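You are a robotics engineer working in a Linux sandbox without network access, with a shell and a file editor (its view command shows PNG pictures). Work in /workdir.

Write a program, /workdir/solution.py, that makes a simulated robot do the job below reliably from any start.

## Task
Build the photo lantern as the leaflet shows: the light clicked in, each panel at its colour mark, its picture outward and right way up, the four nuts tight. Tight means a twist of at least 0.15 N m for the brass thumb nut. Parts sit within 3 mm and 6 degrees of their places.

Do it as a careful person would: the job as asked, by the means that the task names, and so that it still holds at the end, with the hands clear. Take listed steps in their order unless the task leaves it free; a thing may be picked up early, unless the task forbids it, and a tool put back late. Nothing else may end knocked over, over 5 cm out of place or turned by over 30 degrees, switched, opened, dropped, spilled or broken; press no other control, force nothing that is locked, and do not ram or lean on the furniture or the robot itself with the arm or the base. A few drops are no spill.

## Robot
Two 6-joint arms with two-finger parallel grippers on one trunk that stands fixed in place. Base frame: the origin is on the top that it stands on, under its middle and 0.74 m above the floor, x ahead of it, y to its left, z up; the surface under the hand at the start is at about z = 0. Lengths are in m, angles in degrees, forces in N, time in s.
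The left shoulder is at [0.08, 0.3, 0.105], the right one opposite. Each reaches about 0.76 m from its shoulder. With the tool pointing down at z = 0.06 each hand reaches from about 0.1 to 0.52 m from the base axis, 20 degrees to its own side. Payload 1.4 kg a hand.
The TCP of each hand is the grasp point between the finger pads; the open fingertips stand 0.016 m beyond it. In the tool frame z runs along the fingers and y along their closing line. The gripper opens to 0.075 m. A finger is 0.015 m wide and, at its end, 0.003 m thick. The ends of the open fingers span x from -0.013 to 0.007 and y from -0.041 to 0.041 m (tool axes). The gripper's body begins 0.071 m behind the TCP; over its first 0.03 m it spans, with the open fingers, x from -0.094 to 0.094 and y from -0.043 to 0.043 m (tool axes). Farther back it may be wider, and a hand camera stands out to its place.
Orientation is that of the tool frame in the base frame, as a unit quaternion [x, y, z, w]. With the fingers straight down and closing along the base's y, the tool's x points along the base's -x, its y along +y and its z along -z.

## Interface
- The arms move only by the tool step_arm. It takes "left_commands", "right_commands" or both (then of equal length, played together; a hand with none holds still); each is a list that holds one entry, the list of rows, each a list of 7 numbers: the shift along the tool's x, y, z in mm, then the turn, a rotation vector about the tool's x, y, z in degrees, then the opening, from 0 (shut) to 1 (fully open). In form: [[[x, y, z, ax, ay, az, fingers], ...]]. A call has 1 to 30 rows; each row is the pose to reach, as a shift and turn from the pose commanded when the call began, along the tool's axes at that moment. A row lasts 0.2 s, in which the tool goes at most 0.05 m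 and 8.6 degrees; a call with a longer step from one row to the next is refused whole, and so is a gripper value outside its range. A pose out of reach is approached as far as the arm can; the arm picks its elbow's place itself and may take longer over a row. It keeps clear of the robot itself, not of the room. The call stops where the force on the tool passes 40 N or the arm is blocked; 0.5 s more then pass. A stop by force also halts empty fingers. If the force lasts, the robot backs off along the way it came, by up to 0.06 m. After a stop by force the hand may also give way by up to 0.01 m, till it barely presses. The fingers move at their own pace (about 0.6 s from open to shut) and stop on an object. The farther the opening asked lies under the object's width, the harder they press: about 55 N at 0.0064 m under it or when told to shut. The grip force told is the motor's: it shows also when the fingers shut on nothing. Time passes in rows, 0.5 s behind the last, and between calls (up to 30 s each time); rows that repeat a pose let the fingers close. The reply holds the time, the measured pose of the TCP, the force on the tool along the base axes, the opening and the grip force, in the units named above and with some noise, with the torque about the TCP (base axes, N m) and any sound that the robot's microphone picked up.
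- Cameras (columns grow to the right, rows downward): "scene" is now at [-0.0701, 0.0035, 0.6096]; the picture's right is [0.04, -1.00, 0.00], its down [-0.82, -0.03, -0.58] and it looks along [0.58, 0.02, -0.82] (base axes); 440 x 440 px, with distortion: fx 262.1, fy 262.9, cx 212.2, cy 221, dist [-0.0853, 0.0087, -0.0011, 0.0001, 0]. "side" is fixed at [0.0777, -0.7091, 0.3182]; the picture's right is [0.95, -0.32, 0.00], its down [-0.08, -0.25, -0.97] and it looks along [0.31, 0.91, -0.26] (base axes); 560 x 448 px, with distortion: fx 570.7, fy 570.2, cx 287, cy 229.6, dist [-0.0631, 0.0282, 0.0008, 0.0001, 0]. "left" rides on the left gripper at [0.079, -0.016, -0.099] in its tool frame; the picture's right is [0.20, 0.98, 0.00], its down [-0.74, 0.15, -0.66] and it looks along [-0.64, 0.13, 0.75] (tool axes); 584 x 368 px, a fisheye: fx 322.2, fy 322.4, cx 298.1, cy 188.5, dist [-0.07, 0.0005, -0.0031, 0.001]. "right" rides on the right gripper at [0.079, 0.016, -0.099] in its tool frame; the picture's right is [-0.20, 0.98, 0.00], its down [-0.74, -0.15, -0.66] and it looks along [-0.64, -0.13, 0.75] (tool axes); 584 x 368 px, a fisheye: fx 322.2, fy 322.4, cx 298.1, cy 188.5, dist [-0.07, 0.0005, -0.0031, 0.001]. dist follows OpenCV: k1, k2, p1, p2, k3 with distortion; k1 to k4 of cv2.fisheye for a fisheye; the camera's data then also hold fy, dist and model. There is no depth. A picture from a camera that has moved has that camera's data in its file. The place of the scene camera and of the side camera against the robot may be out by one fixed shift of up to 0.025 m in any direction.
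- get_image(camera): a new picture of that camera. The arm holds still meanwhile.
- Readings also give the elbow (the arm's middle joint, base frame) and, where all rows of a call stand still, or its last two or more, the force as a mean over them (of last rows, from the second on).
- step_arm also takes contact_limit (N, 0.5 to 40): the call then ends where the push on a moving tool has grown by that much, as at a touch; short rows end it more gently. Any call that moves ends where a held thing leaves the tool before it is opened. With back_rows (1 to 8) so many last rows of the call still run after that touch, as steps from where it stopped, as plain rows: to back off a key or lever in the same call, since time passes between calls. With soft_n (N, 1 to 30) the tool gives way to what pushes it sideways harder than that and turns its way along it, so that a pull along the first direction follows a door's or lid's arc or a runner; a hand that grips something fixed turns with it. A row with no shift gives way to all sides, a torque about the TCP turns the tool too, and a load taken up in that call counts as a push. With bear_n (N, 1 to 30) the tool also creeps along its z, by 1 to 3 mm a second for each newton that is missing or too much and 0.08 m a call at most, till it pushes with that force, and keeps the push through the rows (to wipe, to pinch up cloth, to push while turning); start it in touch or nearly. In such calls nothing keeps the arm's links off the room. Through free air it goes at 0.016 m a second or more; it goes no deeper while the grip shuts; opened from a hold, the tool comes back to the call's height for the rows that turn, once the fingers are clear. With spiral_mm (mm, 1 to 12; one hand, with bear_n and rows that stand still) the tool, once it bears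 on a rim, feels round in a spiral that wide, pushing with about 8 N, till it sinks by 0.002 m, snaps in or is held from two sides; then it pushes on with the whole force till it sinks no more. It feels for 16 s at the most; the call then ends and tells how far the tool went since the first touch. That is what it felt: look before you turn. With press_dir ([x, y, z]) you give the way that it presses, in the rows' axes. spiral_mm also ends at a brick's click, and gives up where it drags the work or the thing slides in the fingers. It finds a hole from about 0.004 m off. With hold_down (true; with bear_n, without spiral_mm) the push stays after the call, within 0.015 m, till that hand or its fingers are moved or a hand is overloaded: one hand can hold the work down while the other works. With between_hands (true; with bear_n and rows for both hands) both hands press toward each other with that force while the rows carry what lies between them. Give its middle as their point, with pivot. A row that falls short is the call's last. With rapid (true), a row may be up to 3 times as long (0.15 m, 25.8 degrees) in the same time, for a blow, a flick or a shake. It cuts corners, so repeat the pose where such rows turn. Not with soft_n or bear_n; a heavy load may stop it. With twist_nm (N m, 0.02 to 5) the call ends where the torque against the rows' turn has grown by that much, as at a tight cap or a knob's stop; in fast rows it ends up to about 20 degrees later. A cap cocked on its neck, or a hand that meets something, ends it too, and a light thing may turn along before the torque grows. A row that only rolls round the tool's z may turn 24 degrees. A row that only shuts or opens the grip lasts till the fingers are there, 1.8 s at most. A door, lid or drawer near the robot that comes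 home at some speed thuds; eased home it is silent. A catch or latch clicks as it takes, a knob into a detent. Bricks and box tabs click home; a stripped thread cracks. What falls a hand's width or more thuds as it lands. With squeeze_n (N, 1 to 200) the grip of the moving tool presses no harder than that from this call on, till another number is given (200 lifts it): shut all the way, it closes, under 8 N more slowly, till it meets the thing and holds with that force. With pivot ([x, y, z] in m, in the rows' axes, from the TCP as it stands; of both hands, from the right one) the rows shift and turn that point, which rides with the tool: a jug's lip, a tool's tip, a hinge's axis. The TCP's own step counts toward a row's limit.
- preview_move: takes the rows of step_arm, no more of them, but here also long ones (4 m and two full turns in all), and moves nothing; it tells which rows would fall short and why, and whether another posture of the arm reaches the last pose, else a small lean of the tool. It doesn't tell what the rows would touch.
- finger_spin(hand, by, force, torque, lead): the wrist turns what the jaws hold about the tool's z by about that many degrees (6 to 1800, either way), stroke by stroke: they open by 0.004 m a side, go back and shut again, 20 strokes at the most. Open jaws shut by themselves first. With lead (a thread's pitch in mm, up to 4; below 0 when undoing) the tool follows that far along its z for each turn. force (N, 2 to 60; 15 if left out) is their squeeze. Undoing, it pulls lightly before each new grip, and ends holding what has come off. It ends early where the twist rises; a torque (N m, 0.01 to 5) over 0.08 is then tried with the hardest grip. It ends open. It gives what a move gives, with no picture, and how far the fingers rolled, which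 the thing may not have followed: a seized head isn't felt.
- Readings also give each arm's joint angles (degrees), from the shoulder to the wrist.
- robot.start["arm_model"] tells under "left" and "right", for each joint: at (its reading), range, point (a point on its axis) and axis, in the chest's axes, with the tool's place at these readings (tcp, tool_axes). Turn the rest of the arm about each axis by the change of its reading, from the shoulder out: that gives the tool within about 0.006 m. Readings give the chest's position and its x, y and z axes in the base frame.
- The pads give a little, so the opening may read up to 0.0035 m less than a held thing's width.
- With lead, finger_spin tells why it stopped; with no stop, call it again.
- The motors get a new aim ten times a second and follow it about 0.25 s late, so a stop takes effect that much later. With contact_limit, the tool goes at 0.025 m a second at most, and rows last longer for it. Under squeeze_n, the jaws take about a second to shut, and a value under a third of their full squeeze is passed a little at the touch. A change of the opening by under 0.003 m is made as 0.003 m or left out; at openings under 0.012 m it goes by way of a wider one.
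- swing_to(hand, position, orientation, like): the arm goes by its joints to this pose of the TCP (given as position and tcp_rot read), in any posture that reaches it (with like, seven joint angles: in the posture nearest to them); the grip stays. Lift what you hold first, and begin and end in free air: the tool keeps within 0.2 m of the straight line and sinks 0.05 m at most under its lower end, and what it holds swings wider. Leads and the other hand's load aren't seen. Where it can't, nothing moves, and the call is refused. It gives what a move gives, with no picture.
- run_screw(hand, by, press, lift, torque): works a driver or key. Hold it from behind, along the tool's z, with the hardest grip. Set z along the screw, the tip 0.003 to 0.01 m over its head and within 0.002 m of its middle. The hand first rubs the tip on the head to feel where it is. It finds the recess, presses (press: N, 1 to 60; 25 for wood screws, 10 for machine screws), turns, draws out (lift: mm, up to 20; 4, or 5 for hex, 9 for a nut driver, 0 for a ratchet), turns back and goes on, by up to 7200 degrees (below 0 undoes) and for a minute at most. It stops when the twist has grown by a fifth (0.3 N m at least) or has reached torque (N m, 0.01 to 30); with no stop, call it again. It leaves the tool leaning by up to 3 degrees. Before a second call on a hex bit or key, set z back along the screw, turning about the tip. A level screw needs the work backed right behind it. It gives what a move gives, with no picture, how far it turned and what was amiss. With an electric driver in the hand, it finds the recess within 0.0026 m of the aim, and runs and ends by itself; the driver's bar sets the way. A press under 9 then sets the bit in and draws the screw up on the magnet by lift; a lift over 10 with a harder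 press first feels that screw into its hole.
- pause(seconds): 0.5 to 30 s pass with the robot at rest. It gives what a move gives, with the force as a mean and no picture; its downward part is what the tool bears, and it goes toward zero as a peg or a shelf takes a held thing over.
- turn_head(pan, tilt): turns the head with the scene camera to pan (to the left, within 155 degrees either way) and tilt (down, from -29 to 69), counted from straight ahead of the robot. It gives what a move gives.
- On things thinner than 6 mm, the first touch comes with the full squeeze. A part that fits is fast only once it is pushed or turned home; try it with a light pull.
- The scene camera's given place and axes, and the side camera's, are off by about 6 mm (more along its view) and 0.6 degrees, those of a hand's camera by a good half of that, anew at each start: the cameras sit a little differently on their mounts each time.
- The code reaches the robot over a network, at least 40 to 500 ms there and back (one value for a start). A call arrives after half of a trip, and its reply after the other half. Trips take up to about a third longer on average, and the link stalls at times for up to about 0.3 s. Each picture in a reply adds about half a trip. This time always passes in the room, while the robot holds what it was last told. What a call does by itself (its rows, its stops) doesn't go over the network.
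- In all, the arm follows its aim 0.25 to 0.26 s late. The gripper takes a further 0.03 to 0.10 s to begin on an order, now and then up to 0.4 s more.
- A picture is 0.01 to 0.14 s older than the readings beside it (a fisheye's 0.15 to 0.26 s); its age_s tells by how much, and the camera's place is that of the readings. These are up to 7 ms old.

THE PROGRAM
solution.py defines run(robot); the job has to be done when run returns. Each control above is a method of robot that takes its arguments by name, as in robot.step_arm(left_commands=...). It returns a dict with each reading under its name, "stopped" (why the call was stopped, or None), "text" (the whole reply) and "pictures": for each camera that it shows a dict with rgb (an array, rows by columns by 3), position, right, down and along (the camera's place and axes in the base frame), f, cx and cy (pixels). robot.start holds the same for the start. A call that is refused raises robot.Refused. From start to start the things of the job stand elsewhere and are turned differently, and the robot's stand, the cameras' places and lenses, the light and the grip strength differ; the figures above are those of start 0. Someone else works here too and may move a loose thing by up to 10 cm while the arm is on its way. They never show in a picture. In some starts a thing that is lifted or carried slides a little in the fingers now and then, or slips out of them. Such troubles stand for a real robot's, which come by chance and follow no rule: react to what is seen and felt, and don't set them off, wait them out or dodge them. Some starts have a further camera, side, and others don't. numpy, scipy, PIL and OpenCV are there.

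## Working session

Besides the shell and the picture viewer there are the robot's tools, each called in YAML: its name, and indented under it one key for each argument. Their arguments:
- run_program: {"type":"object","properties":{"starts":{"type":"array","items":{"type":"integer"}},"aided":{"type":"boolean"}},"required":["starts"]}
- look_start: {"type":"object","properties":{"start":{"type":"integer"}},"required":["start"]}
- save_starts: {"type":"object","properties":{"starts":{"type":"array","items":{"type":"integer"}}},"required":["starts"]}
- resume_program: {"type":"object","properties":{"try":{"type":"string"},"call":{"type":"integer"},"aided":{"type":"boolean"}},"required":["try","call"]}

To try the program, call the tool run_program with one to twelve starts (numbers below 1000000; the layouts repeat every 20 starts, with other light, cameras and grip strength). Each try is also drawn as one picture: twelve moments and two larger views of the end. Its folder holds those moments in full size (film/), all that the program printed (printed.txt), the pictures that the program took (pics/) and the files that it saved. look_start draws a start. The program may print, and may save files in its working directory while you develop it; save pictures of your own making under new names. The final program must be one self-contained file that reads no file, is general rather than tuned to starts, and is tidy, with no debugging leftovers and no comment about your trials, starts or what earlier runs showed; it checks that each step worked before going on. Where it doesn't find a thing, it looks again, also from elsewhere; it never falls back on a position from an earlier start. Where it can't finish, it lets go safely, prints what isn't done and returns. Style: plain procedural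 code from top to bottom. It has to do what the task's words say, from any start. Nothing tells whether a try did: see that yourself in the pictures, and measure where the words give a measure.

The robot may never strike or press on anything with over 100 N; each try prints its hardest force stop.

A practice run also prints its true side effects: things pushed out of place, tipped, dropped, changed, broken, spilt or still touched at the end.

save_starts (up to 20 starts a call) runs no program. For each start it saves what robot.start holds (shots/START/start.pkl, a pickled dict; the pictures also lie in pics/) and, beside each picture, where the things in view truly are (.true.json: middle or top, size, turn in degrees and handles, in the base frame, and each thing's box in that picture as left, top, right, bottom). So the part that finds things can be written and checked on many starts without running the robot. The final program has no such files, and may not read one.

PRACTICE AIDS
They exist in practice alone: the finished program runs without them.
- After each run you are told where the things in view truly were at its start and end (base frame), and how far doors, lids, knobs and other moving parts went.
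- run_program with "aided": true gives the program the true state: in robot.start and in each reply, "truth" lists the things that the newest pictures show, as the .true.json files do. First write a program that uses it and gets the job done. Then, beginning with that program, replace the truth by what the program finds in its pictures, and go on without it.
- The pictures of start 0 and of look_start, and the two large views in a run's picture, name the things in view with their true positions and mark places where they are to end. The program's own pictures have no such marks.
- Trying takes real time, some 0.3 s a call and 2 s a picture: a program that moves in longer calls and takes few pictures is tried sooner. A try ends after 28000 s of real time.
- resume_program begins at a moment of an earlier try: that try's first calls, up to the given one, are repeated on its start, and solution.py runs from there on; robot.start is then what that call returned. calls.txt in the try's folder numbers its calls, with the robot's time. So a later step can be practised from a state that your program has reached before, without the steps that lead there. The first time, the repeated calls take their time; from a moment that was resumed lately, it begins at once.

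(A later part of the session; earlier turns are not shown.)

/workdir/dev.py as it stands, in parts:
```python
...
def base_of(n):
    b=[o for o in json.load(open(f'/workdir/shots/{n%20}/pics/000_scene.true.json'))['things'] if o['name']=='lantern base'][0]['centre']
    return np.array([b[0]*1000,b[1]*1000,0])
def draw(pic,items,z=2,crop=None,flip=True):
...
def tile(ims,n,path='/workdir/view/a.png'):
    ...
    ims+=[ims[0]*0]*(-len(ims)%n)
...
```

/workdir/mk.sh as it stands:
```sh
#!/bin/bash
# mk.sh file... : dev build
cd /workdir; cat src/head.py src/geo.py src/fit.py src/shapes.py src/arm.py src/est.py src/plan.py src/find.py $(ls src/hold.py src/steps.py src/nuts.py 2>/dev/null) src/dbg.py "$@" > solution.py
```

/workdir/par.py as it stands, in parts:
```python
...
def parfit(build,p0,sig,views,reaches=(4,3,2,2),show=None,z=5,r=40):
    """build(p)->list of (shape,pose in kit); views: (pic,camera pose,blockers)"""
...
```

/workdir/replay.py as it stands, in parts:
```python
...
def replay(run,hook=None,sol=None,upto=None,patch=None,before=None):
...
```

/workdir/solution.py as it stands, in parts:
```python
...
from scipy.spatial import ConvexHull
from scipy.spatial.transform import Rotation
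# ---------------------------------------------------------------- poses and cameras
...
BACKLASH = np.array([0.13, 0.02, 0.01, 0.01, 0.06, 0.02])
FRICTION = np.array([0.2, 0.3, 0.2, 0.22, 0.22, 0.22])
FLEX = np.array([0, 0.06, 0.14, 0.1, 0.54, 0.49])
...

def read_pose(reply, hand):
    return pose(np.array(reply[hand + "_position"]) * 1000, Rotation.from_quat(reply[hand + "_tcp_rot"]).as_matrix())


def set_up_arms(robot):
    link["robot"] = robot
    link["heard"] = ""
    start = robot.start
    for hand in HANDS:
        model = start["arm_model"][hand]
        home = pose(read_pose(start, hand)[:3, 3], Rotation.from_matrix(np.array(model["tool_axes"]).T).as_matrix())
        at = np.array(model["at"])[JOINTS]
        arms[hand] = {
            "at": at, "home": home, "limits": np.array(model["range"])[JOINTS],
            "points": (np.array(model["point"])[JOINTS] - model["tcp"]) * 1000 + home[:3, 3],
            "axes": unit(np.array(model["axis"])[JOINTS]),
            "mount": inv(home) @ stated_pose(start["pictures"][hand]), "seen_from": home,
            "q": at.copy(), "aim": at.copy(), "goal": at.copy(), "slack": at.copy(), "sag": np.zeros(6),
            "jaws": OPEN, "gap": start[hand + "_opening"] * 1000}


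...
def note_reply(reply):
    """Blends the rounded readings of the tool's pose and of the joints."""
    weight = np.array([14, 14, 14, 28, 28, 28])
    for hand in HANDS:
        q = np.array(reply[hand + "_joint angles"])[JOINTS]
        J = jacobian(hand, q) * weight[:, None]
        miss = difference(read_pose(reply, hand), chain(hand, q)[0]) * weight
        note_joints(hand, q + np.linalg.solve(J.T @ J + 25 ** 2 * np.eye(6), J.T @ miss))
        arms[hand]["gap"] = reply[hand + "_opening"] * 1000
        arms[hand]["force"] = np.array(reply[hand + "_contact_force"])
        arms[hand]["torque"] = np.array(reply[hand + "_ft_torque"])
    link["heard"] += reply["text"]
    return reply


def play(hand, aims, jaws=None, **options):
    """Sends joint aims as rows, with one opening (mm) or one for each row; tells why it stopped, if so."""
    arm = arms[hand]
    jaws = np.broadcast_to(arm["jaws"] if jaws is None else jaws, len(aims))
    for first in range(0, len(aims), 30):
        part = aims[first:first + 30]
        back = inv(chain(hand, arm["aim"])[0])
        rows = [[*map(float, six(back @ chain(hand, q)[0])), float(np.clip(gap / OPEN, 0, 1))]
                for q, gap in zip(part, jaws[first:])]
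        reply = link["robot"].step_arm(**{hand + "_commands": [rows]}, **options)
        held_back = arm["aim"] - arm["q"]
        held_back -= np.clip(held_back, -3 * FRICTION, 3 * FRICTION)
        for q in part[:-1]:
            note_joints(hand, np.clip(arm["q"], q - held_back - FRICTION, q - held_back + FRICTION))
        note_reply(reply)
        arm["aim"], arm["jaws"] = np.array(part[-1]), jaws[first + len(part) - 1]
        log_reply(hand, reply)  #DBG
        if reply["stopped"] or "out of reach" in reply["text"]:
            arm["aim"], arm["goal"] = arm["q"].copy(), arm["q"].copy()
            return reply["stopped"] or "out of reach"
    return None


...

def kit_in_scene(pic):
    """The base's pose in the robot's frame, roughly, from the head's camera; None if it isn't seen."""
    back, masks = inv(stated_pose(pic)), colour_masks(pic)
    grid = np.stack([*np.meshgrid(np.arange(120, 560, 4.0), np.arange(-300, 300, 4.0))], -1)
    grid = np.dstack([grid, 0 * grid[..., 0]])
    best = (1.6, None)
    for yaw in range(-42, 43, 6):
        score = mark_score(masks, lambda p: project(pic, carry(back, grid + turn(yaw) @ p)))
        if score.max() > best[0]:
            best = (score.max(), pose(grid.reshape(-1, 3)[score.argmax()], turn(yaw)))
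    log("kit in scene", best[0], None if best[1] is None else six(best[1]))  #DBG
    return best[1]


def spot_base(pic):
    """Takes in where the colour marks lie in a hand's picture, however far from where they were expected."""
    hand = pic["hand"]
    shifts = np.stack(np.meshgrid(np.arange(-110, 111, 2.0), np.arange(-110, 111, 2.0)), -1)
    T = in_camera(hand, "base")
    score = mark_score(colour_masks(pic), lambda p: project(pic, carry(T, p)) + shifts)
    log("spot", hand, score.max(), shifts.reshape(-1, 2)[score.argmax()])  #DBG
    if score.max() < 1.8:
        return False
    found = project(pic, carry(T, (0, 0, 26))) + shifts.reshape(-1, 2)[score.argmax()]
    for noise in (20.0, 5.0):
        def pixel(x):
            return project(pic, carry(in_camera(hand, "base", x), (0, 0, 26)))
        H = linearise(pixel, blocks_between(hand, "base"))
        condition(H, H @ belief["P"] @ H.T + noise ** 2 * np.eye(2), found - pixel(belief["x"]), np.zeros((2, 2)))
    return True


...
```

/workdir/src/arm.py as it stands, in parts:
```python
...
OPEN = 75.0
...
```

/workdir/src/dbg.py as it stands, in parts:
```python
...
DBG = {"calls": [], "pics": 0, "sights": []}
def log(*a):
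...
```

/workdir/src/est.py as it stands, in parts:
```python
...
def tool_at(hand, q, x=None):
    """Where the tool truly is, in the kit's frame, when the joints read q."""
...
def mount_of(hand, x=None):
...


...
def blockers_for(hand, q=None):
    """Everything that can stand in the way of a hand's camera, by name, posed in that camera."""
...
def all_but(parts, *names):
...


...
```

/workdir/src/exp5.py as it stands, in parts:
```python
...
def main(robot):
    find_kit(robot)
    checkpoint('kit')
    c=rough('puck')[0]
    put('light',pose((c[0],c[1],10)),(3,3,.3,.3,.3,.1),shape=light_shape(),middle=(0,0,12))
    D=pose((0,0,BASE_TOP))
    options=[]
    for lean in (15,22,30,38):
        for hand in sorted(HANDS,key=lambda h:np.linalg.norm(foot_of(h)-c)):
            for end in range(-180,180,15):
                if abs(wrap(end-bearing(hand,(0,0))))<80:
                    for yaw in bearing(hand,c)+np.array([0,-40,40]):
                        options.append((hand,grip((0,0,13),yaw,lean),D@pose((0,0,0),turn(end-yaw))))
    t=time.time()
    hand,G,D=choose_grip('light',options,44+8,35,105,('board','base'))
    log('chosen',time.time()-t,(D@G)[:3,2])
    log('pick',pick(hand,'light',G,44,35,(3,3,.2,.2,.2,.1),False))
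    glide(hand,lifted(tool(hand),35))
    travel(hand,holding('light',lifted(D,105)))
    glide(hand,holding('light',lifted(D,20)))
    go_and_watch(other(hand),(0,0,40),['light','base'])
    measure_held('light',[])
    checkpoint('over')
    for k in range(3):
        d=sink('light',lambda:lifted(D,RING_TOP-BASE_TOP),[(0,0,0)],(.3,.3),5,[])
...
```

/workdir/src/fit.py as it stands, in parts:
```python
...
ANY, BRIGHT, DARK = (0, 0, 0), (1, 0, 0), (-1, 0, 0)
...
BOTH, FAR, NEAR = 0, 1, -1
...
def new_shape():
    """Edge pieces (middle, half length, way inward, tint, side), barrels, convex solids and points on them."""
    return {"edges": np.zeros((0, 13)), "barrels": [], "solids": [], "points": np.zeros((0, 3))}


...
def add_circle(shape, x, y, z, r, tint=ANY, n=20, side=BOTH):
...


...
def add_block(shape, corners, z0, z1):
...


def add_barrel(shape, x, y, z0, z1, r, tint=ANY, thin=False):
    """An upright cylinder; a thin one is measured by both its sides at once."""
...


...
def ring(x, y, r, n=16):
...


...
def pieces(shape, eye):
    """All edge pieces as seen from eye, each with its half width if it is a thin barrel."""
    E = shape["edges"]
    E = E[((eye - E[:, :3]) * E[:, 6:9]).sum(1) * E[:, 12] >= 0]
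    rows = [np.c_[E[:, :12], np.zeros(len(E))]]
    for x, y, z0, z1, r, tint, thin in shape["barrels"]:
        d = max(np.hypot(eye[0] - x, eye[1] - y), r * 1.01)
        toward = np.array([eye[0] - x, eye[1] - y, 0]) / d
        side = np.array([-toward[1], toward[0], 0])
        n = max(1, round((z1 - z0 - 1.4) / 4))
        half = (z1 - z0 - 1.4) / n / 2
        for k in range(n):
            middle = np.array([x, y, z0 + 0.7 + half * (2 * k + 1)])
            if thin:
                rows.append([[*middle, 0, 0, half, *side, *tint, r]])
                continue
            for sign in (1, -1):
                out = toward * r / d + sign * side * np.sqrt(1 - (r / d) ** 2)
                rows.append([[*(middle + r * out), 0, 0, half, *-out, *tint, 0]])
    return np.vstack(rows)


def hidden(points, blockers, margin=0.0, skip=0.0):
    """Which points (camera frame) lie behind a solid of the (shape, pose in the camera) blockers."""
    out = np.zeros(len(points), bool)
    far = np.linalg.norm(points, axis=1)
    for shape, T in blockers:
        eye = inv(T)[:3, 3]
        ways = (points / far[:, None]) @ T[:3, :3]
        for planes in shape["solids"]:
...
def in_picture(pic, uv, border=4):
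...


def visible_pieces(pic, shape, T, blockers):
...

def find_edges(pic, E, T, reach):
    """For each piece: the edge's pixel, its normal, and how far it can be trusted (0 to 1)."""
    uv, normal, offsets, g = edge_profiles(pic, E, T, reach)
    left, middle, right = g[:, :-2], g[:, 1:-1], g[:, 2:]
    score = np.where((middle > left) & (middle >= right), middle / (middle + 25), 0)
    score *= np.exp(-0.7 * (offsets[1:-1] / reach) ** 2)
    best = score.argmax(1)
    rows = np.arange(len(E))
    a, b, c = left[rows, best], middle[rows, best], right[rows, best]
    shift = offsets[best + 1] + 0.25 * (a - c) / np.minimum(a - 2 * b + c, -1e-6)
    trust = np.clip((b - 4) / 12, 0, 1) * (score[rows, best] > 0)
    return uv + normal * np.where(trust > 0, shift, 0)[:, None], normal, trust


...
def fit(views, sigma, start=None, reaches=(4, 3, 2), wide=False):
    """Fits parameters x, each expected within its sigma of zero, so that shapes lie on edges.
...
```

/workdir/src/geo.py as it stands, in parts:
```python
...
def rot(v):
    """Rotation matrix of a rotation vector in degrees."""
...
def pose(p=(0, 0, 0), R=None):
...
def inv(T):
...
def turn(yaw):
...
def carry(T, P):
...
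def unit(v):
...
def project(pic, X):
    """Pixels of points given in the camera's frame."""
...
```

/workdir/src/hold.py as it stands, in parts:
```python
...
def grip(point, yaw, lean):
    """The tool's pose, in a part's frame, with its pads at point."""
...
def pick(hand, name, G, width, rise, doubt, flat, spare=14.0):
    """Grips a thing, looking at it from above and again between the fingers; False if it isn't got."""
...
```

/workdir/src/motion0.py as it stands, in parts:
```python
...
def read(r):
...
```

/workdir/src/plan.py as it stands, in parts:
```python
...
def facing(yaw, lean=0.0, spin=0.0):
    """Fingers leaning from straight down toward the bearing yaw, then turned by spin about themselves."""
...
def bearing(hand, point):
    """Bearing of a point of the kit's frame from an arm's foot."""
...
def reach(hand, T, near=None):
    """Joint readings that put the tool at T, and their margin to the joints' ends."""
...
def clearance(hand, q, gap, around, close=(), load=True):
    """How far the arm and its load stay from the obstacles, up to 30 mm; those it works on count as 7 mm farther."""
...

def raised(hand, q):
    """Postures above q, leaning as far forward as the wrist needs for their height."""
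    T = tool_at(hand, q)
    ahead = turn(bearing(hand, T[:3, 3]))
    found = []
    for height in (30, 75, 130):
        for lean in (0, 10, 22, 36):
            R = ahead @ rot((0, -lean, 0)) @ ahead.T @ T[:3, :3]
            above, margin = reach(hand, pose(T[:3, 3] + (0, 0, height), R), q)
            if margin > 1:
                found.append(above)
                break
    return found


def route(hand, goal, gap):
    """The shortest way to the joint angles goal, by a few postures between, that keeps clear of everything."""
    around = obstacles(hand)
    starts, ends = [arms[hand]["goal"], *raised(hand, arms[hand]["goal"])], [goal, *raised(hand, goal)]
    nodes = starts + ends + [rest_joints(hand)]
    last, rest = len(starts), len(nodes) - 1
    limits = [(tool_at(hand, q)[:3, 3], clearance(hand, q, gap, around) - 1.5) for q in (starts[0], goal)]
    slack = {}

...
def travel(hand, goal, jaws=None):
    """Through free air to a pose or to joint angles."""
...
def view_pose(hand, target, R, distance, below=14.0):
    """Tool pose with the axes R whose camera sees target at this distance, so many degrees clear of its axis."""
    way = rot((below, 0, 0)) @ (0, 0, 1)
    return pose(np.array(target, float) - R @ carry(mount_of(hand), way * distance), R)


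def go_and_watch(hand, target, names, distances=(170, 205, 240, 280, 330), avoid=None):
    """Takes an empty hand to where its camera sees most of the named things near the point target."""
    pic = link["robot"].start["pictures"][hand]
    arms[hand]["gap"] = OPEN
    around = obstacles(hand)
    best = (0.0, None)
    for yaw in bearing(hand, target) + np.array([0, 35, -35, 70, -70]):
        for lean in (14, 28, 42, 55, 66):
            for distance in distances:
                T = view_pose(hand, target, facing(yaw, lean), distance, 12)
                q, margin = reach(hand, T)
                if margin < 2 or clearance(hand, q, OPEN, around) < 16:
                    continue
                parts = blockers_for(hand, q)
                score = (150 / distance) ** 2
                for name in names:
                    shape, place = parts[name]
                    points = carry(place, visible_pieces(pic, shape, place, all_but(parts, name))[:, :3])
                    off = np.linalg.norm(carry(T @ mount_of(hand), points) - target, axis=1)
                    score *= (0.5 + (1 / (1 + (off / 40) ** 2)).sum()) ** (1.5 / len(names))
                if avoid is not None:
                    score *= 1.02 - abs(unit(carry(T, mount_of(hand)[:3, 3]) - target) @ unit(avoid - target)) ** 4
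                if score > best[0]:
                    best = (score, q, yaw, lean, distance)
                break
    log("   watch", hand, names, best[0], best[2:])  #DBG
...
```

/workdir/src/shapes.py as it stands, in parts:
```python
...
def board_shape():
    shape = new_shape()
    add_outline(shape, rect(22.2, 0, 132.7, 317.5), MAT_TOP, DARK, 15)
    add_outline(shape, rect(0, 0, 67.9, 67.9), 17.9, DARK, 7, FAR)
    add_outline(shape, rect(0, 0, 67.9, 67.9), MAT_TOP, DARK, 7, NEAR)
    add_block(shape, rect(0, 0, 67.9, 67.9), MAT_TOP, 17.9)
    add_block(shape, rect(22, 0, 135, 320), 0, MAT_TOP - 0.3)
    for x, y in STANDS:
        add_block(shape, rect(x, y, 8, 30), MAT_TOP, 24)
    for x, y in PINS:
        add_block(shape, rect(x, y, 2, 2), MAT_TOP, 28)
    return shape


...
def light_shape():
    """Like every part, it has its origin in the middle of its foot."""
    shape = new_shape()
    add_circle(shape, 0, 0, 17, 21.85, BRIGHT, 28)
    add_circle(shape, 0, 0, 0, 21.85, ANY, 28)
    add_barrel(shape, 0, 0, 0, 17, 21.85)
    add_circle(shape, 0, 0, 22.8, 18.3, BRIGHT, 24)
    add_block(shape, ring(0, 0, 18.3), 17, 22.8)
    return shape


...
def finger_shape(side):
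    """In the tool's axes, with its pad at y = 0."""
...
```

View /workdir/runs/009_start0/film.png

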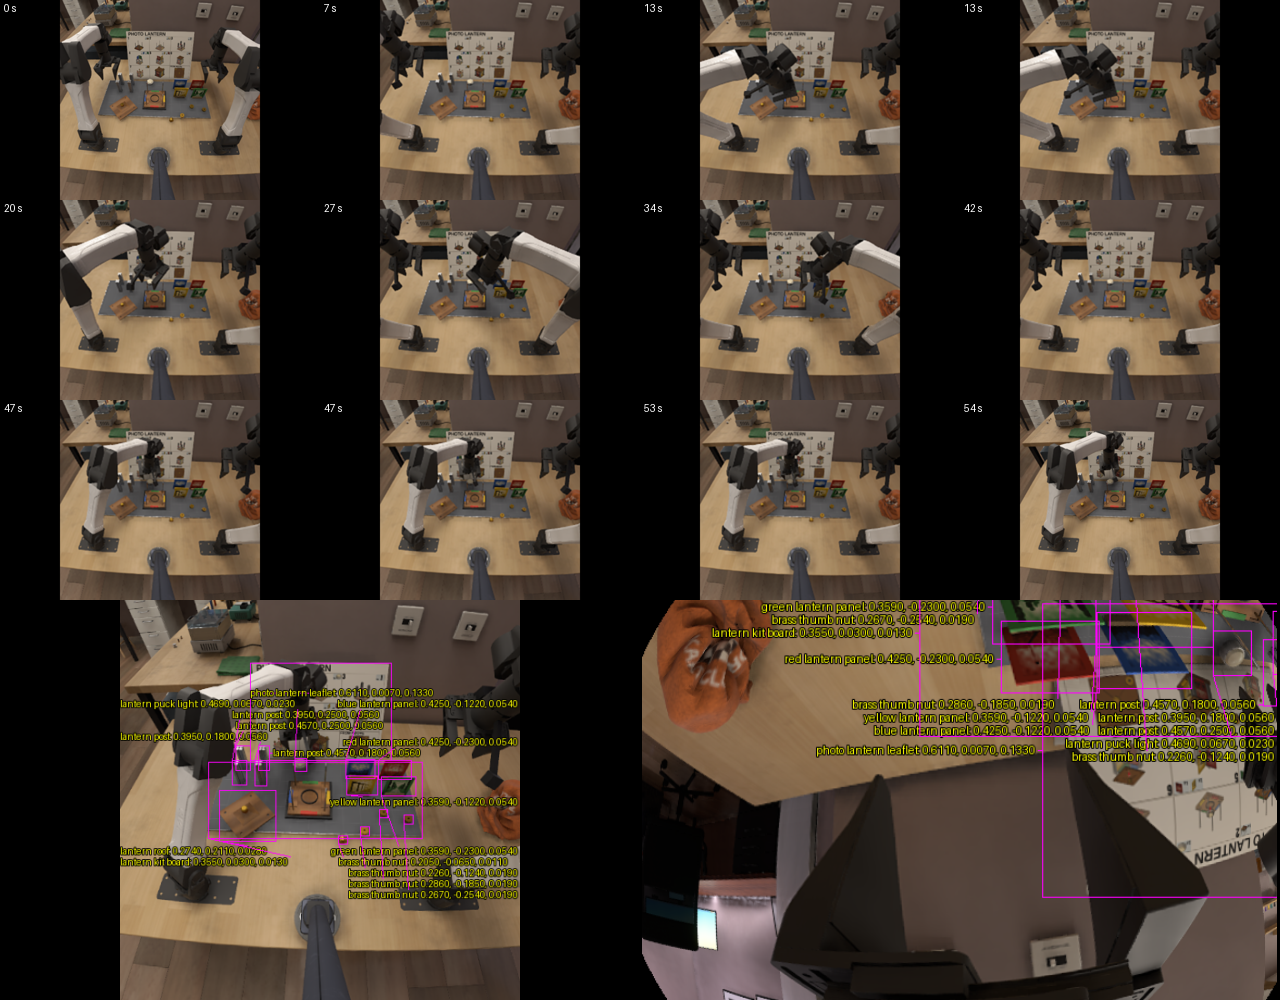

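```bash
cd /workdir && cat > sv.py <<'EOF'
"""sv.py run word first last [zoom] [cols]: draws the sightings of things whose name holds word between calls first..last"""
import sys
from replay import *
import dev,cv2
run,word,a,b=sys.argv[1],sys.argv[2],int(sys.argv[3]),int(sys.argv[4])
size=int(sys.argv[5]) if len(sys.argv)>5 else 480
cols=int(sys.argv[6]) if len(sys.argv)>6 else 3
ims=[]
def hook(g,pic,name,view,z,good):
    if word in name and a<=pic.get('n',0)<=b:
        _,shape,place,bl=view;T=place(z);E=g['visible_pieces'](pic,shape,T,bl)
        if not len(E):return
        uv,n,tr=g['find_edges'](pic,E,T,2);p=g['project'](pic,g['carry'](T,E[:,:3]));ok=(abs(((uv-p)*n).sum(1))<.9)&(tr>.15)
        c=(p.min(0)+p.max(0))/2;r=max((p.max(0)-p.min(0)).max()/2+12,25);zz=size/2/r
        raw=dev.draw(pic,[],zz,(c[0]-r,c[1]-r,c[0]+r,c[1]+r))
        im=dev.draw(pic,[(E[ok],T,(0,255,0)),(E[~ok],T,(0,0,255))],zz,(c[0]-r,c[1]-r,c[0]+r,c[1]+r))
        cv2.putText(im,f"{pic['n']} {pic['hand']} {name} {'ok' if good else 'BAD'} {ok.mean():.2f}",(4,16),0,.5,(255,255,0),1)
        if os.environ.get('RAW'):ims.append(raw)
        ims.append(im)
try:replay(run,hook,upto=b+1)
except Exception as e:print('ERR',repr(e))
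dev.tile(ims,cols);print(len(ims))
EOF
RAW=1 OMP_NUM_THREADS=1 python3 sv.py runs/009_start0 light 0 40 480 2
```

```text
ERR Failed("a pose is out of the left arm's reach")
4
```

View /workdir/view/a.png

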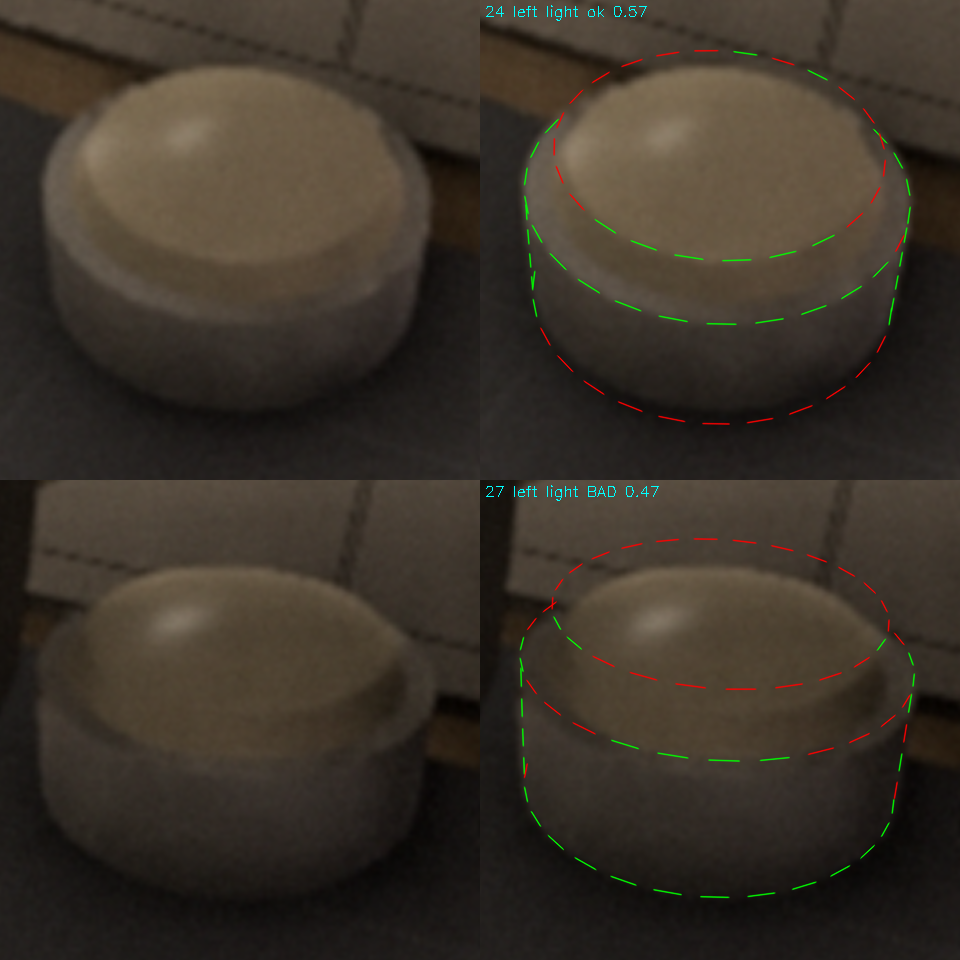

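```bash
cd /workdir && cat par.py t8.py
```

```text
from dev import *
def parfit(build,p0,sig,views,reaches=(4,3,2,2),show=None,z=5,r=40):
    """build(p)->list of (shape,pose in kit); views: (pic,camera pose,blockers)"""
    names=list(p0);p=np.array([p0[k] for k in names],float);p00=p.copy();s=np.array([sig.get(k,1.5) for k in names])
    nv=len(views);x=np.zeros(2*nv)  # pixel offsets per view
    D=lambda p:dict(zip(names,p))
    def pts(p,vi,k,b=None):
        sh,T=(b or build(D(p)))[k];T=inv(views[vi][1])@T
        sh=dict(sh);e=sh['edges'].copy();e[:,12]=0;sh['edges']=e
        return pieces(sh,inv(T)[:3,3]),T
    for reach in reaches:
        marks=[];b=build(D(p))
        for vi,(pic,C,bl) in enumerate(views):
            for k,(sh,T0) in enumerate(b):
                E,T=pts(p,vi,k,b);V=visible_pieces(pic,sh,T,bl+[(s2,inv(C)@T2) for j,(s2,T2) in enumerate(b) if j!=k])
                idx=np.array([np.abs(E[:,:6]-v[:6]).sum(1).argmin() for v in V],int)
                if len(idx):marks.append((vi,k,idx,*find_edges(pic,E[idx],T,reach)))
        def res(p):
            b=build(D(p));o=[]
            for vi,k,idx,uv,n,t in marks:
                E,T=pts(p,vi,k,b);o.append(((project(views[vi][0],carry(T,E[np.minimum(idx,len(E)-1),:3]))-uv)*n).sum(1))
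            return np.concatenate(o)
        r0=res(p);J=np.array([(res(p+d*0.01)-r0)/0.01 for d in np.eye(len(p))]).T
        Jv=np.zeros((len(r0),2*nv));a=0
        for vi,k,idx,uv,n,t in marks:Jv[a:a+len(idx),2*vi:2*vi+2]=n;a+=len(idx)
        J=np.c_[J,Jv];tr=np.concatenate([m[5] for m in marks]);pr=np.diag(np.r_[s,np.full(2*nv,sig.get('px',0.5))]**-2.);st=np.zeros(J.shape[1])
        for sc in np.geomspace(reach/2,0.45,6):
            w=tr/(1+((r0+J@st)/sc)**2)**2/0.25;H=J.T@(J*w[:,None])+pr;st=-np.linalg.solve(H,J.T@(w*r0)+pr@np.r_[p-p00,np.zeros(2*nv)])
        p=p+st[:len(p)]
    sd=np.sqrt(np.diag(np.linalg.inv(H)))
    print(' '.join(f'{k}={v:.2f}({e:.2f})' for k,v,e in zip(names,p,sd)),'share',((np.abs(r0+J@st)<0.9)&(tr>.15)).mean().round(2),'px',st[len(p):].round(1))
    ims=[];b=build(D(p))
    for pic,C,bl in views:
        items=[(visible_pieces(pic,sh,inv(C)@T,bl),inv(C)@T,(0,255,0)) for sh,T in b]
        u=project(pic,carry(inv(C)@b[0][1],show if show is not None else (0,0,10))).astype(int)
        ims.append(draw(pic,items,z,(u[0]-r,u[1]-r,u[0]+r,u[1]+r)))
    return D(p),ims
from par import *
st,calls=pickle.load(open('runs/006_start0/log.pkl','rb'))
O=pickle.load(open('runs/006_start0/o.pkl','rb'))
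def V(ids):
    out=[]
    for i in ids:
        n,h,C,T=O[i];T=inv(C)@T
        out.append((calls[n-1][2]['pictures'][h],C,[(finger_shape(),T@pose((0,37.5,0))),(finger_shape(),T@pose((0,-37.5,0),turn(180)))]))
    return out
def leaf(p):
    s=new_shape();c=[(0,-p['w'],0),(0,p['w'],0),(0,p['w'],300),(0,-p['w'],300)]
    for a,b in zip(c,c[1:]+c[:1]):add_line(s,a,b,step=30)
    return [(s,pose((p['x'],p['y'],0),turn(p['yaw'])@rot((0,p['lean'],0))))]
p,i1=parfit(leaf,dict(x=178,y=-20,yaw=0,lean=18,w=200),dict(x=20,y=20,yaw=3,lean=8,w=20),V([3,4,5,6,15,17]),reaches=(25,20,15,10,6,4,3),r=300,z=1)
def box(s,x0,x1,y,z0,z1,step):
    c=np.array([[(x,yy,z) for z in(z0,z1)] for x,yy in ((x1,y),(x0,y),(x0,-y),(x1,-y))])
    faces=[c[:,0],c[:,1]]+[np.array([c[i,0],c[(i+1)%4,0],c[(i+1)%4,1],c[i,1]]) for i in range(4)]
    for f in faces:
        for k in range(4):
            a,b=f[k],f[(k+1)%4];add_line(s,a,b,unit(f[(k+3)%4]-a),ANY,np.linalg.norm(b-a)/max(1,round(np.linalg.norm(b-a)/step)),FAR,0.5)
    add_solid(s,c.reshape(-1,3))
def panel(p):
    s=new_shape();box(s,-p['t'],p['t'],p['w'],0,p['h'],11)
    t=new_shape();box(t,-p['sx'],p['sx'],p['sy'],0,p['sh'],11)
    out=[]
    for k in (0,1):
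        out+=[(s,pose((p[f'x{k}'],p[f'y{k}'],10),turn(p[f'a{k}'])@rot((0,p[f'b{k}'],0)))),(t,pose((26,(-152,-260)[k],10)))]
    return out
p,i2=parfit(panel,dict(t=1.5,w=38.5,h=88,sx=8,sy=27,sh=14,x0=26,y0=-152,a0=0,b0=0,x1=26,y1=-260,a1=0,b1=0),dict(sx=3,sy=3,sh=3),V([9,10,11,12,15,16,17]),reaches=(6,5,4,3,2,2),r=110,z=2,show=(0,-20,40))
tile(i1,3,'view/a.png');tile(i2,4,'view/b.png')
```

```bash
cd /workdir && python3 - <<'EOF'
s=open('src/fit.py').read()
s=s.replace('''"""Edge pieces (middle, half length, way inward, tint, side), barrels, convex solids and points on them."""
    return {"edges": np.zeros((0, 13)), "barrels": [], "solids": [], "points": np.zeros((0, 3))}''','''"""Edge pieces (middle, half length, way inward, tint, side), barrels, domes, convex solids and points on them."""
    return {"edges": np.zeros((0, 13)), "barrels": [], "domes": [], "solids": [], "points": np.zeros((0, 3))}''')
s=s.replace('''                rows.append([[*(middle + r * out), 0, 0, half, *-out, *tint, 0]])
''','''                rows.append([[*(middle + r * out), 0, 0, half, *-out, *tint, 0]])
    for z, r, height in shape["domes"]:
        size = np.array([r, r, height])
        far = (eye - (0, 0, z)) / size
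        across = unit(np.cross(far, (0, 0, 1)))
        up = np.cross(across, unit(far))
        for a in np.linspace(-1.3, 1.3, 11):
            out = far / (far @ far) + (np.cos(a) * up + np.sin(a) * across) * np.sqrt(1 - 1 / (far @ far))
            along = (np.cos(a) * across - np.sin(a) * up) * size * 0.12
            rows.append([[*((0, 0, z) + out * size), *along, *-unit(out / size), *ANY, 0]])
''')
open('src/fit.py','w').write(s)
EOF
cat > t11.py <<'EOF'
from par import *
from replay import replay
V=[]
def hook(g,pic,name,view,z,good):
    if name=='light': V.append((pic,g['tool'](pic['hand'])@g['mount_of'](pic['hand']),view[3]))
try:replay('runs/009_start0',hook)
except Exception:pass
st,calls=pickle.load(open('runs/006_start0/log.pkl','rb'))
O=pickle.load(open('runs/006_start0/o.pkl','rb'))
for i,(n,h,C,T) in enumerate(O):
    X=carry(inv(C),(136,37,20));pic=calls[n-1][2]['pictures'][h];u=project(pic,X)
    if np.linalg.norm(X)<260 and in_picture(pic,u[None],40)[0]:
        T=inv(C)@T;V.append((pic,C,[(finger_shape(s),T@pose((0,37.5*s,0))) for s in(1,-1)]));print(i,np.linalg.norm(X))
def light(p):
    s=new_shape()
    add_circle(s,0,0,p['h'],p['r'],ANY,28);add_circle(s,0,0,0,p['r'],ANY,28);s['barrels'].append((0,0,0,17,p['r'],ANY,False))
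    add_block(s,ring(0,0,p['r']),0,p['h'])
    add_circle(s,0,0,p['cz'],p['cr'],ANY,24,NEAR);add_block(s,ring(0,0,p['cr']),p['h'],p['cz'])
    s['domes'].append((p['dz'],p['dr'],p['dh']))
    return [(s,pose((p['x'],p['y'],10)))]
p,ims=parfit(light,dict(x=136,y=37,r=21.9,h=17,cz=22,cr=18,dz=22,dr=18,dh=3),dict(px=1.5),V,reaches=(6,5,4,3,2,2),r=70,z=3)
tile(ims,3)
EOF
OMP_NUM_THREADS=1 python3 t11.py
```

```text
x=137.83(0.55) y=38.83(0.45) r=22.35(0.09) h=14.78(0.14) cz=18.97(0.29) cr=17.20(0.22) dz=18.90(0.42) dr=17.22(0.29) dh=2.07(1.30) share 0.9 px [ 0.1  0.7 -0.1  1.3]
```

View /workdir/view/a.png

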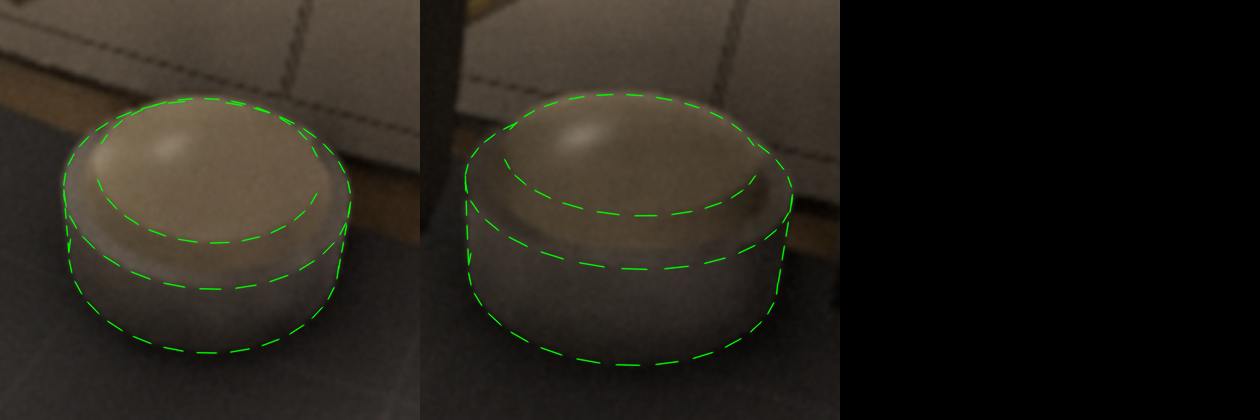

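```bash
cd /workdir && python3 - <<'EOF'
s=open('src/shapes.py').read()
a=s.index('    add_circle(shape, 0, 0, 17, 21.85, BRIGHT, 28)');b=s.index('    return shape',a)
s=s[:a]+'''    add_circle(shape, 0, 0, 14.8, 22.0, ANY, 28)
    add_circle(shape, 0, 0, 0, 22.0, ANY, 28)
    add_barrel(shape, 0, 0, 0, 14.8, 22.0)
    add_circle(shape, 0, 0, 19, 17.1, ANY, 20, NEAR)
    add_block(shape, ring(0, 0, 17.1), 14.8, 19)
    shape["domes"].append((19, 17.1, 3.0))
'''+s[b:]
open('src/shapes.py','w').write(s)
s=open('src/plan.py').read()
a=s.index('def raised');b=s.index('def route')
s=s[:a]+'''def raised(hand, q):
    """Postures above q and back toward the arm's foot, leaning as far forward as the wrist needs for their height."""
    T = tool_at(hand, q)
    ahead = turn(bearing(hand, T[:3, 3]))
    found = []
    for back, height in ((0, 30), (0, 75), (0, 130), (50, 40), (90, 110)):
        for lean in (0, 10, 22, 36):
            R = ahead @ rot((0, -lean, 0)) @ ahead.T @ T[:3, :3]
            above, margin = reach(hand, pose(T[:3, 3] + ahead @ (-back, 0, height), R), q)
            if margin > 1:
                found.append(above)
                break
    return found


'''+s[b:]
a=s.index('    best = (0.0, None)\n    for yaw in bearing');
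s=s[:a]+'''    views = []
    for yaw in bearing(hand, target) + np.array([0, 30, -30, 60, -60]):
        for lean in (14, 28, 42, 55, 66):
            for distance in distances:
                T = view_pose(hand, target, facing(yaw, lean), distance, 12)
                q, margin = reach(hand, T)
                if margin < 2 or clearance(hand, q, OPEN, around) < 16:
                    continue
                parts = blockers_for(hand, q)
                score = (150 / distance) ** 2
                for name in names:
                    shape, place = parts[name]
                    points = carry(place, visible_pieces(pic, shape, place, all_but(parts, name))[:, :3])
                    off = np.linalg.norm(carry(T @ mount_of(hand), points) - target, axis=1)
                    score *= (0.5 + (1 / (1 + (off / 40) ** 2)).sum()) ** (1.5 / len(names))
                if avoid is not None:
                    score *= 1.02 - abs(unit(carry(T, mount_of(hand)[:3, 3]) - target) @ unit(avoid - target)) ** 4
                views.append((-score, yaw, lean, distance, q))
                break
    for view in sorted(views, key=lambda view: view[0])[:5]:
        log("   watch", hand, names, np.array(view[:4]))  #DBG
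        try:
            travel(hand, view[-1], OPEN)
            return True
        except Failed:
            continue
    return False
'''
open('src/plan.py','w').write(s)
s=open('src/exp5.py').read()
s=s.replace("grip((0,0,13)","grip((0,0,15.5)").replace("middle=(0,0,12)","middle=(0,0,10)")
s=s.replace("""    log('pick',pick(hand,'light',G,44,35,(3,3,.2,.2,.2,.1),False))""","""    assert pick(hand,'light',G,44,35,(3,3,.2,.2,.2,.1),False)""")
open('src/exp5.py','w').write(s)
EOF
./mk.sh src/exp5.py && time OMP_NUM_THREADS=1 python3 fake.py 0 1500
```

```text
Traceback (most recent call last):
  File "solution.py", line 1488, in run
    try: main(rec)
         ~~~~^^^^^
  File "solution.py", line 1511, in main
    assert pick(hand,'light',G,44,35,(3,3,.2,.2,.2,.1),False)
           ~~~~^^^^^^^^^^^^^^^^^^^^^^^^^^^^^^^^^^^^^^^^^^^^^^
AssertionError

39.000000000000014
[0] kit in scene 3.2106173 [356.  32.   0.   0.   0.   0.]
[4]    fingers left 0.9444444444444444 68 [ 3.28  5.2  -4.29 -0.12 -0.01  0.05]
[4]    route left [0, 6] 0
[6]    route left [0, 6] 0
[8]    route left [0, 6] 0
[10]    route left [0, 6] 0
[12] calibrated left 4 [-3.26 -5.03  4.21  0.12  0.01 -0.04] [0. 0. 0. 0. 0. 0.] [0. 0. 0. 0. 0. 0.] [0. 0. 0. 0. 0. 0.]
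[12]    route left [0, 6] 0
[13]    fingers right 0.9861111111111112 71 [ 0.27  3.93 -0.36 -0.2   0.09  0.06]
[13]    route right [0, 6] 0
[15]    route right [0, 6] 0
[17]    route right [0, 6] 0
[19]    route right [0, 6] 0
[21] calibrated right 4 [-0.1  -3.66  0.53  0.19 -0.08 -0.05] [0. 0. 0. 0. 0. 0.] [0. 0. 0. 0. 0. 0.] [0. 0. 0. 0. 0. 0.]
[21]    route right [0, 6] 0
[22] CHECKPOINT kit
[22] grip light 1.0 left fingers [ 0.22 -0.13 -0.97] [-3.36  1.92 22.23]
[22] chosen 0.23958921432495117 [ 0.13 -0.22 -0.97]
[22]    route left [0, 7, 6] 0
[26]    arrived [ 0.72 -0.07  4.29 -0.41 -0.39  0.01]
[27] Traceback (most recent call last):
  File "solution.py", line 1488, in run
    try: main(rec)
         ~~~~^^^^^
  File "solution.py", line 1511, in main
    assert pick(hand,'light',G,44,35,(3,3,.2,.2,.2,.1),False)
           ~~~~^^^^^^^^^^^^^^^^^^^^^^^^^^^^^^^^^^^^^^^^^^^^^^
AssertionError


real	0m3.286s
user	0m3.014s
sys	0m0.095s
```

```bash
cd /workdir && cat > fake.py <<'EOF'
"""dry run of solution.py on an arm with plain deadband and static pictures (checks reach and syntax)"""
import sys,pickle,numpy as np,os,json
g={};exec(compile(open('/workdir/solution.py').read(),'solution.py','exec'),g)
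st=pickle.load(open(f'/workdir/shots/{sys.argv[1]}/start.pkl','rb'))
os.makedirs('/tmp/fake',exist_ok=True);os.chdir('/tmp/fake');open('log.txt','w')
class R:
    start=st;Refused=ValueError
    def __init__(s): s.T={h:g['read_pose'](st,h) for h in g['HANDS']};s.op={h:.075 for h in s.T};s.t=0;s.w={};s.q={};s.a={};s.n=0
    def Q(s,h):
        if h not in s.q:s.q[h]=g['arms'][h]['at'].copy();s.a[h]=s.q[h].copy()
        return s.q[h]
    def rep(s):
        r=dict(stopped=None,text='click',time=s.t);s.n+=1
        for h in s.T:
            q=s.Q(h);T=g['chain'](h,q)[0]
            r.update({h+'_position':T[:3,3]/1000,h+'_tcp_rot':g['Rotation'].from_matrix(T[:3,:3]).as_quat(),h+'_joint angles':np.insert(q,2,0),h+'_opening':s.op[h],h+'_contact_force':[0,0,0],h+'_ft_torque':[0,0,0]})
        return r
    def pause(s,**k):return s.rep()
    def step_arm(s,**k):
        for h in s.T:
            if h+'_commands' in k:
                s.Q(h);rows=np.array(k[h+'_commands'][0]);s.t+=len(rows)*.2+.5
                for row in rows:
                    s.a[h]=g['solve'](h,lambda q:g['chain'](h,q)[0],s.T[h]@g['nudge'](row),s.a[h])[0]
                    s.q[h]=np.clip(s.q[h],s.a[h]-g['FRICTION'],s.a[h]+g['FRICTION'])
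                    s.op[h]=row[6]*.075 if row[6]>0 else g['DBG'].get('width',0)/1000
                s.T[h]=s.T[h]@g['nudge'](rows[-1]);assert len(rows)<=30 and np.linalg.norm(np.diff(np.vstack([np.zeros(7),rows]),axis=0)[:,3:6],axis=1).max()<(25 if k.get('rapid') else 8.6)
        return s.rep()
    def get_image(s,camera):
        s.n+=1;p=dict(st['pictures'][camera]);C=g['chain'](camera,s.Q(camera))[0]@g['arms'][camera]['mount']
        p.update(position=C[:3,3]/1000,right=C[:3,0],down=C[:3,1],along=C[:3,2]);return dict(pictures={camera:p})
st['truth']=json.load(open(f'/workdir/shots/{sys.argv[1]}/pics/000_scene.true.json'))['things']
b=[o for o in st['truth'] if o['name']=='lantern base'][0]['centre']
g['spot_base']=lambda p:True;g['sight']=lambda *a,**k:1.0;g['kit_in_scene']=lambda p:g['pose']((b[0]*1000,b[1]*1000,0));g['DBG']['fake']=True
pick=g['pick']
def p2(hand,name,G,width,*a,**k):g['DBG']['width']=width;return pick(hand,name,G,width,*a,**k)
g['pick']=p2
r=R();g['run'](r);print('time',round(r.t),'calls',r.n);print(''.join(l for l in open('log.txt') if not any(w in l for w in('home','lower','arrived','sank','held at','route','fingers','calibrated')) or 'grip' in l)[-int(sys.argv[2]) if len(sys.argv)>2 else -1200:])
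EOF
time OMP_NUM_THREADS=1 python3 fake.py 0 1500
```

```text
time 62 calls 46
[1]    TEXT ['click']
[2]    TEXT ['click']
[3]    TEXT ['click']
[4]    TEXT ['click']
[5]    TEXT ['click']
[7]    TEXT ['click']
[9]    TEXT ['click']
[11]    TEXT ['click']
[13]    TEXT ['click']
[14]    TEXT ['click']
[16]    TEXT ['click']
[18]    TEXT ['click']
[20]    TEXT ['click']
[22]    TEXT ['click']
[22] CHECKPOINT kit
[22] grip light 1.0 left fingers [ 0.37  0.07 -0.93] [-4.59 -0.84 21.7 ]
[22] chosen 1.1385152339935303 [ 0.19 -0.32 -0.93]
[23]    TEXT ['click']
[25]    TEXT ['click']
[26]    TEXT ['click']
[28]    TEXT ['click']
[29]    TEXT ['click']
[30]    TEXT ['click']
[31]    TEXT ['click']
[32]    TEXT ['click']
[32]    watch right ['light', 'base'] [-130.23   50.39   55.    240.  ]
[33]    TEXT ['click']
[35] CHECKPOINT over
[36]    TEXT ['click']
[37]    TEXT ['click']
[40]    TEXT ['click']
[40] CHECKPOINT sunk
[41]    TEXT ['click']
[41] press 4 [ -8.99   8.45 -10.49   2.46   2.61  -0.04] [0 0 0] [0 0 0] [ 0.01  0.26  0.24  0.22  0.17 -0.02]
[42]    TEXT ['click']
[43]    TEXT ['click']
[44]    TEXT ['click']
[46] light [ -8.99   8.45  14.81   0.54   3.79 -70.33]
[46] CHECKPOINT light

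real	0m5.341s
user	0m5.065s
sys	0m0.106s
```

```bash
cd /workdir && sed -i "s/for w in('home',/for w in('TEXT','home',/" fake.py
```

```text
(no output)
```

run_program:
  starts: [0]
  aided: true

```text
start 0: the program ran to its end; ended at 156 s after 80 calls; force stops 0; side effects: none; picture: runs/010_start0/film.png
truly, at the start (base frame, m): lantern post middle [0.457, 0.18, 0.056], turned -90.0 degrees; red lantern panel middle [0.425, -0.23, 0.054], turned -90.0 degrees; lantern post middle [0.395, 0.18, 0.056], turned -90.0 degrees; yellow lantern panel middle [0.359, -0.122, 0.054], turned -90.0 degrees; lantern post middle [0.457, 0.25, 0.056], turned -90.0 degrees; green lantern panel middle [0.359, -0.23, 0.054], turned -90.0 degrees; lantern post middle [0.395, 0.25, 0.056], turned -90.0 degrees; blue lantern panel middle [0.425, -0.122, 0.054], turned -90.0 degrees; lantern roof middle [0.274, 0.211, 0.028], turned -46.0 degrees; lantern puck light middle [0.469, 0.067, 0.023], turned -5.0 degrees; brass thumb nut middle [0.205, -0.065, 0.011], turned 93.0 degrees; brass thumb nut middle [0.226, -0.124, 0.019], turned -26.0 degrees; brass thumb nut middle [0.286, -0.185, 0.019], turned 178.0 degrees; brass thumb nut middle [0.267, -0.254, 0.019], turned -90.0 degrees; lantern base middle [0.333, 0.03, 0.068], turned -90.0 degrees; lantern kit board middle [0.355, 0.03, 0.013], turned -90.0 degrees
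truly, at the end (base frame, m): lantern post middle [0.457, 0.18, 0.056], turned -90.0 degrees; red lantern panel middle [0.425, -0.23, 0.054], turned -90.0 degrees; lantern post middle [0.395, 0.18, 0.056], turned -90.0 degrees; yellow lantern panel middle [0.359, -0.122, 0.054], turned -90.0 degrees; lantern post middle [0.457, 0.25, 0.056], turned -90.0 degrees; green lantern panel middle [0.359, -0.23, 0.054], turned -90.0 degrees; lantern post middle [0.395, 0.25, 0.056], turned -90.0 degrees; blue lantern panel middle [0.425, -0.122, 0.054], turned -90.0 degrees; lantern roof middle [0.274, 0.211, 0.028], turned -46.0 degrees; lantern puck light middle [0.332, 0.03, 0.038], turned -75.0 degrees; brass thumb nut middle [0.205, -0.065, 0.011], turned 93.0 degrees; brass thumb nut middle [0.226, -0.124, 0.019], turned -26.0 degrees; brass thumb nut middle [0.286, -0.185, 0.019], turned 178.0 degrees; brass thumb nut middle [0.267, -0.254, 0.019], turned -90.0 degrees; lantern base middle [0.332, 0.03, 0.068], turned -90.0 degrees; lantern kit board middle [0.355, 0.03, 0.013], turned -90.0 degrees
```

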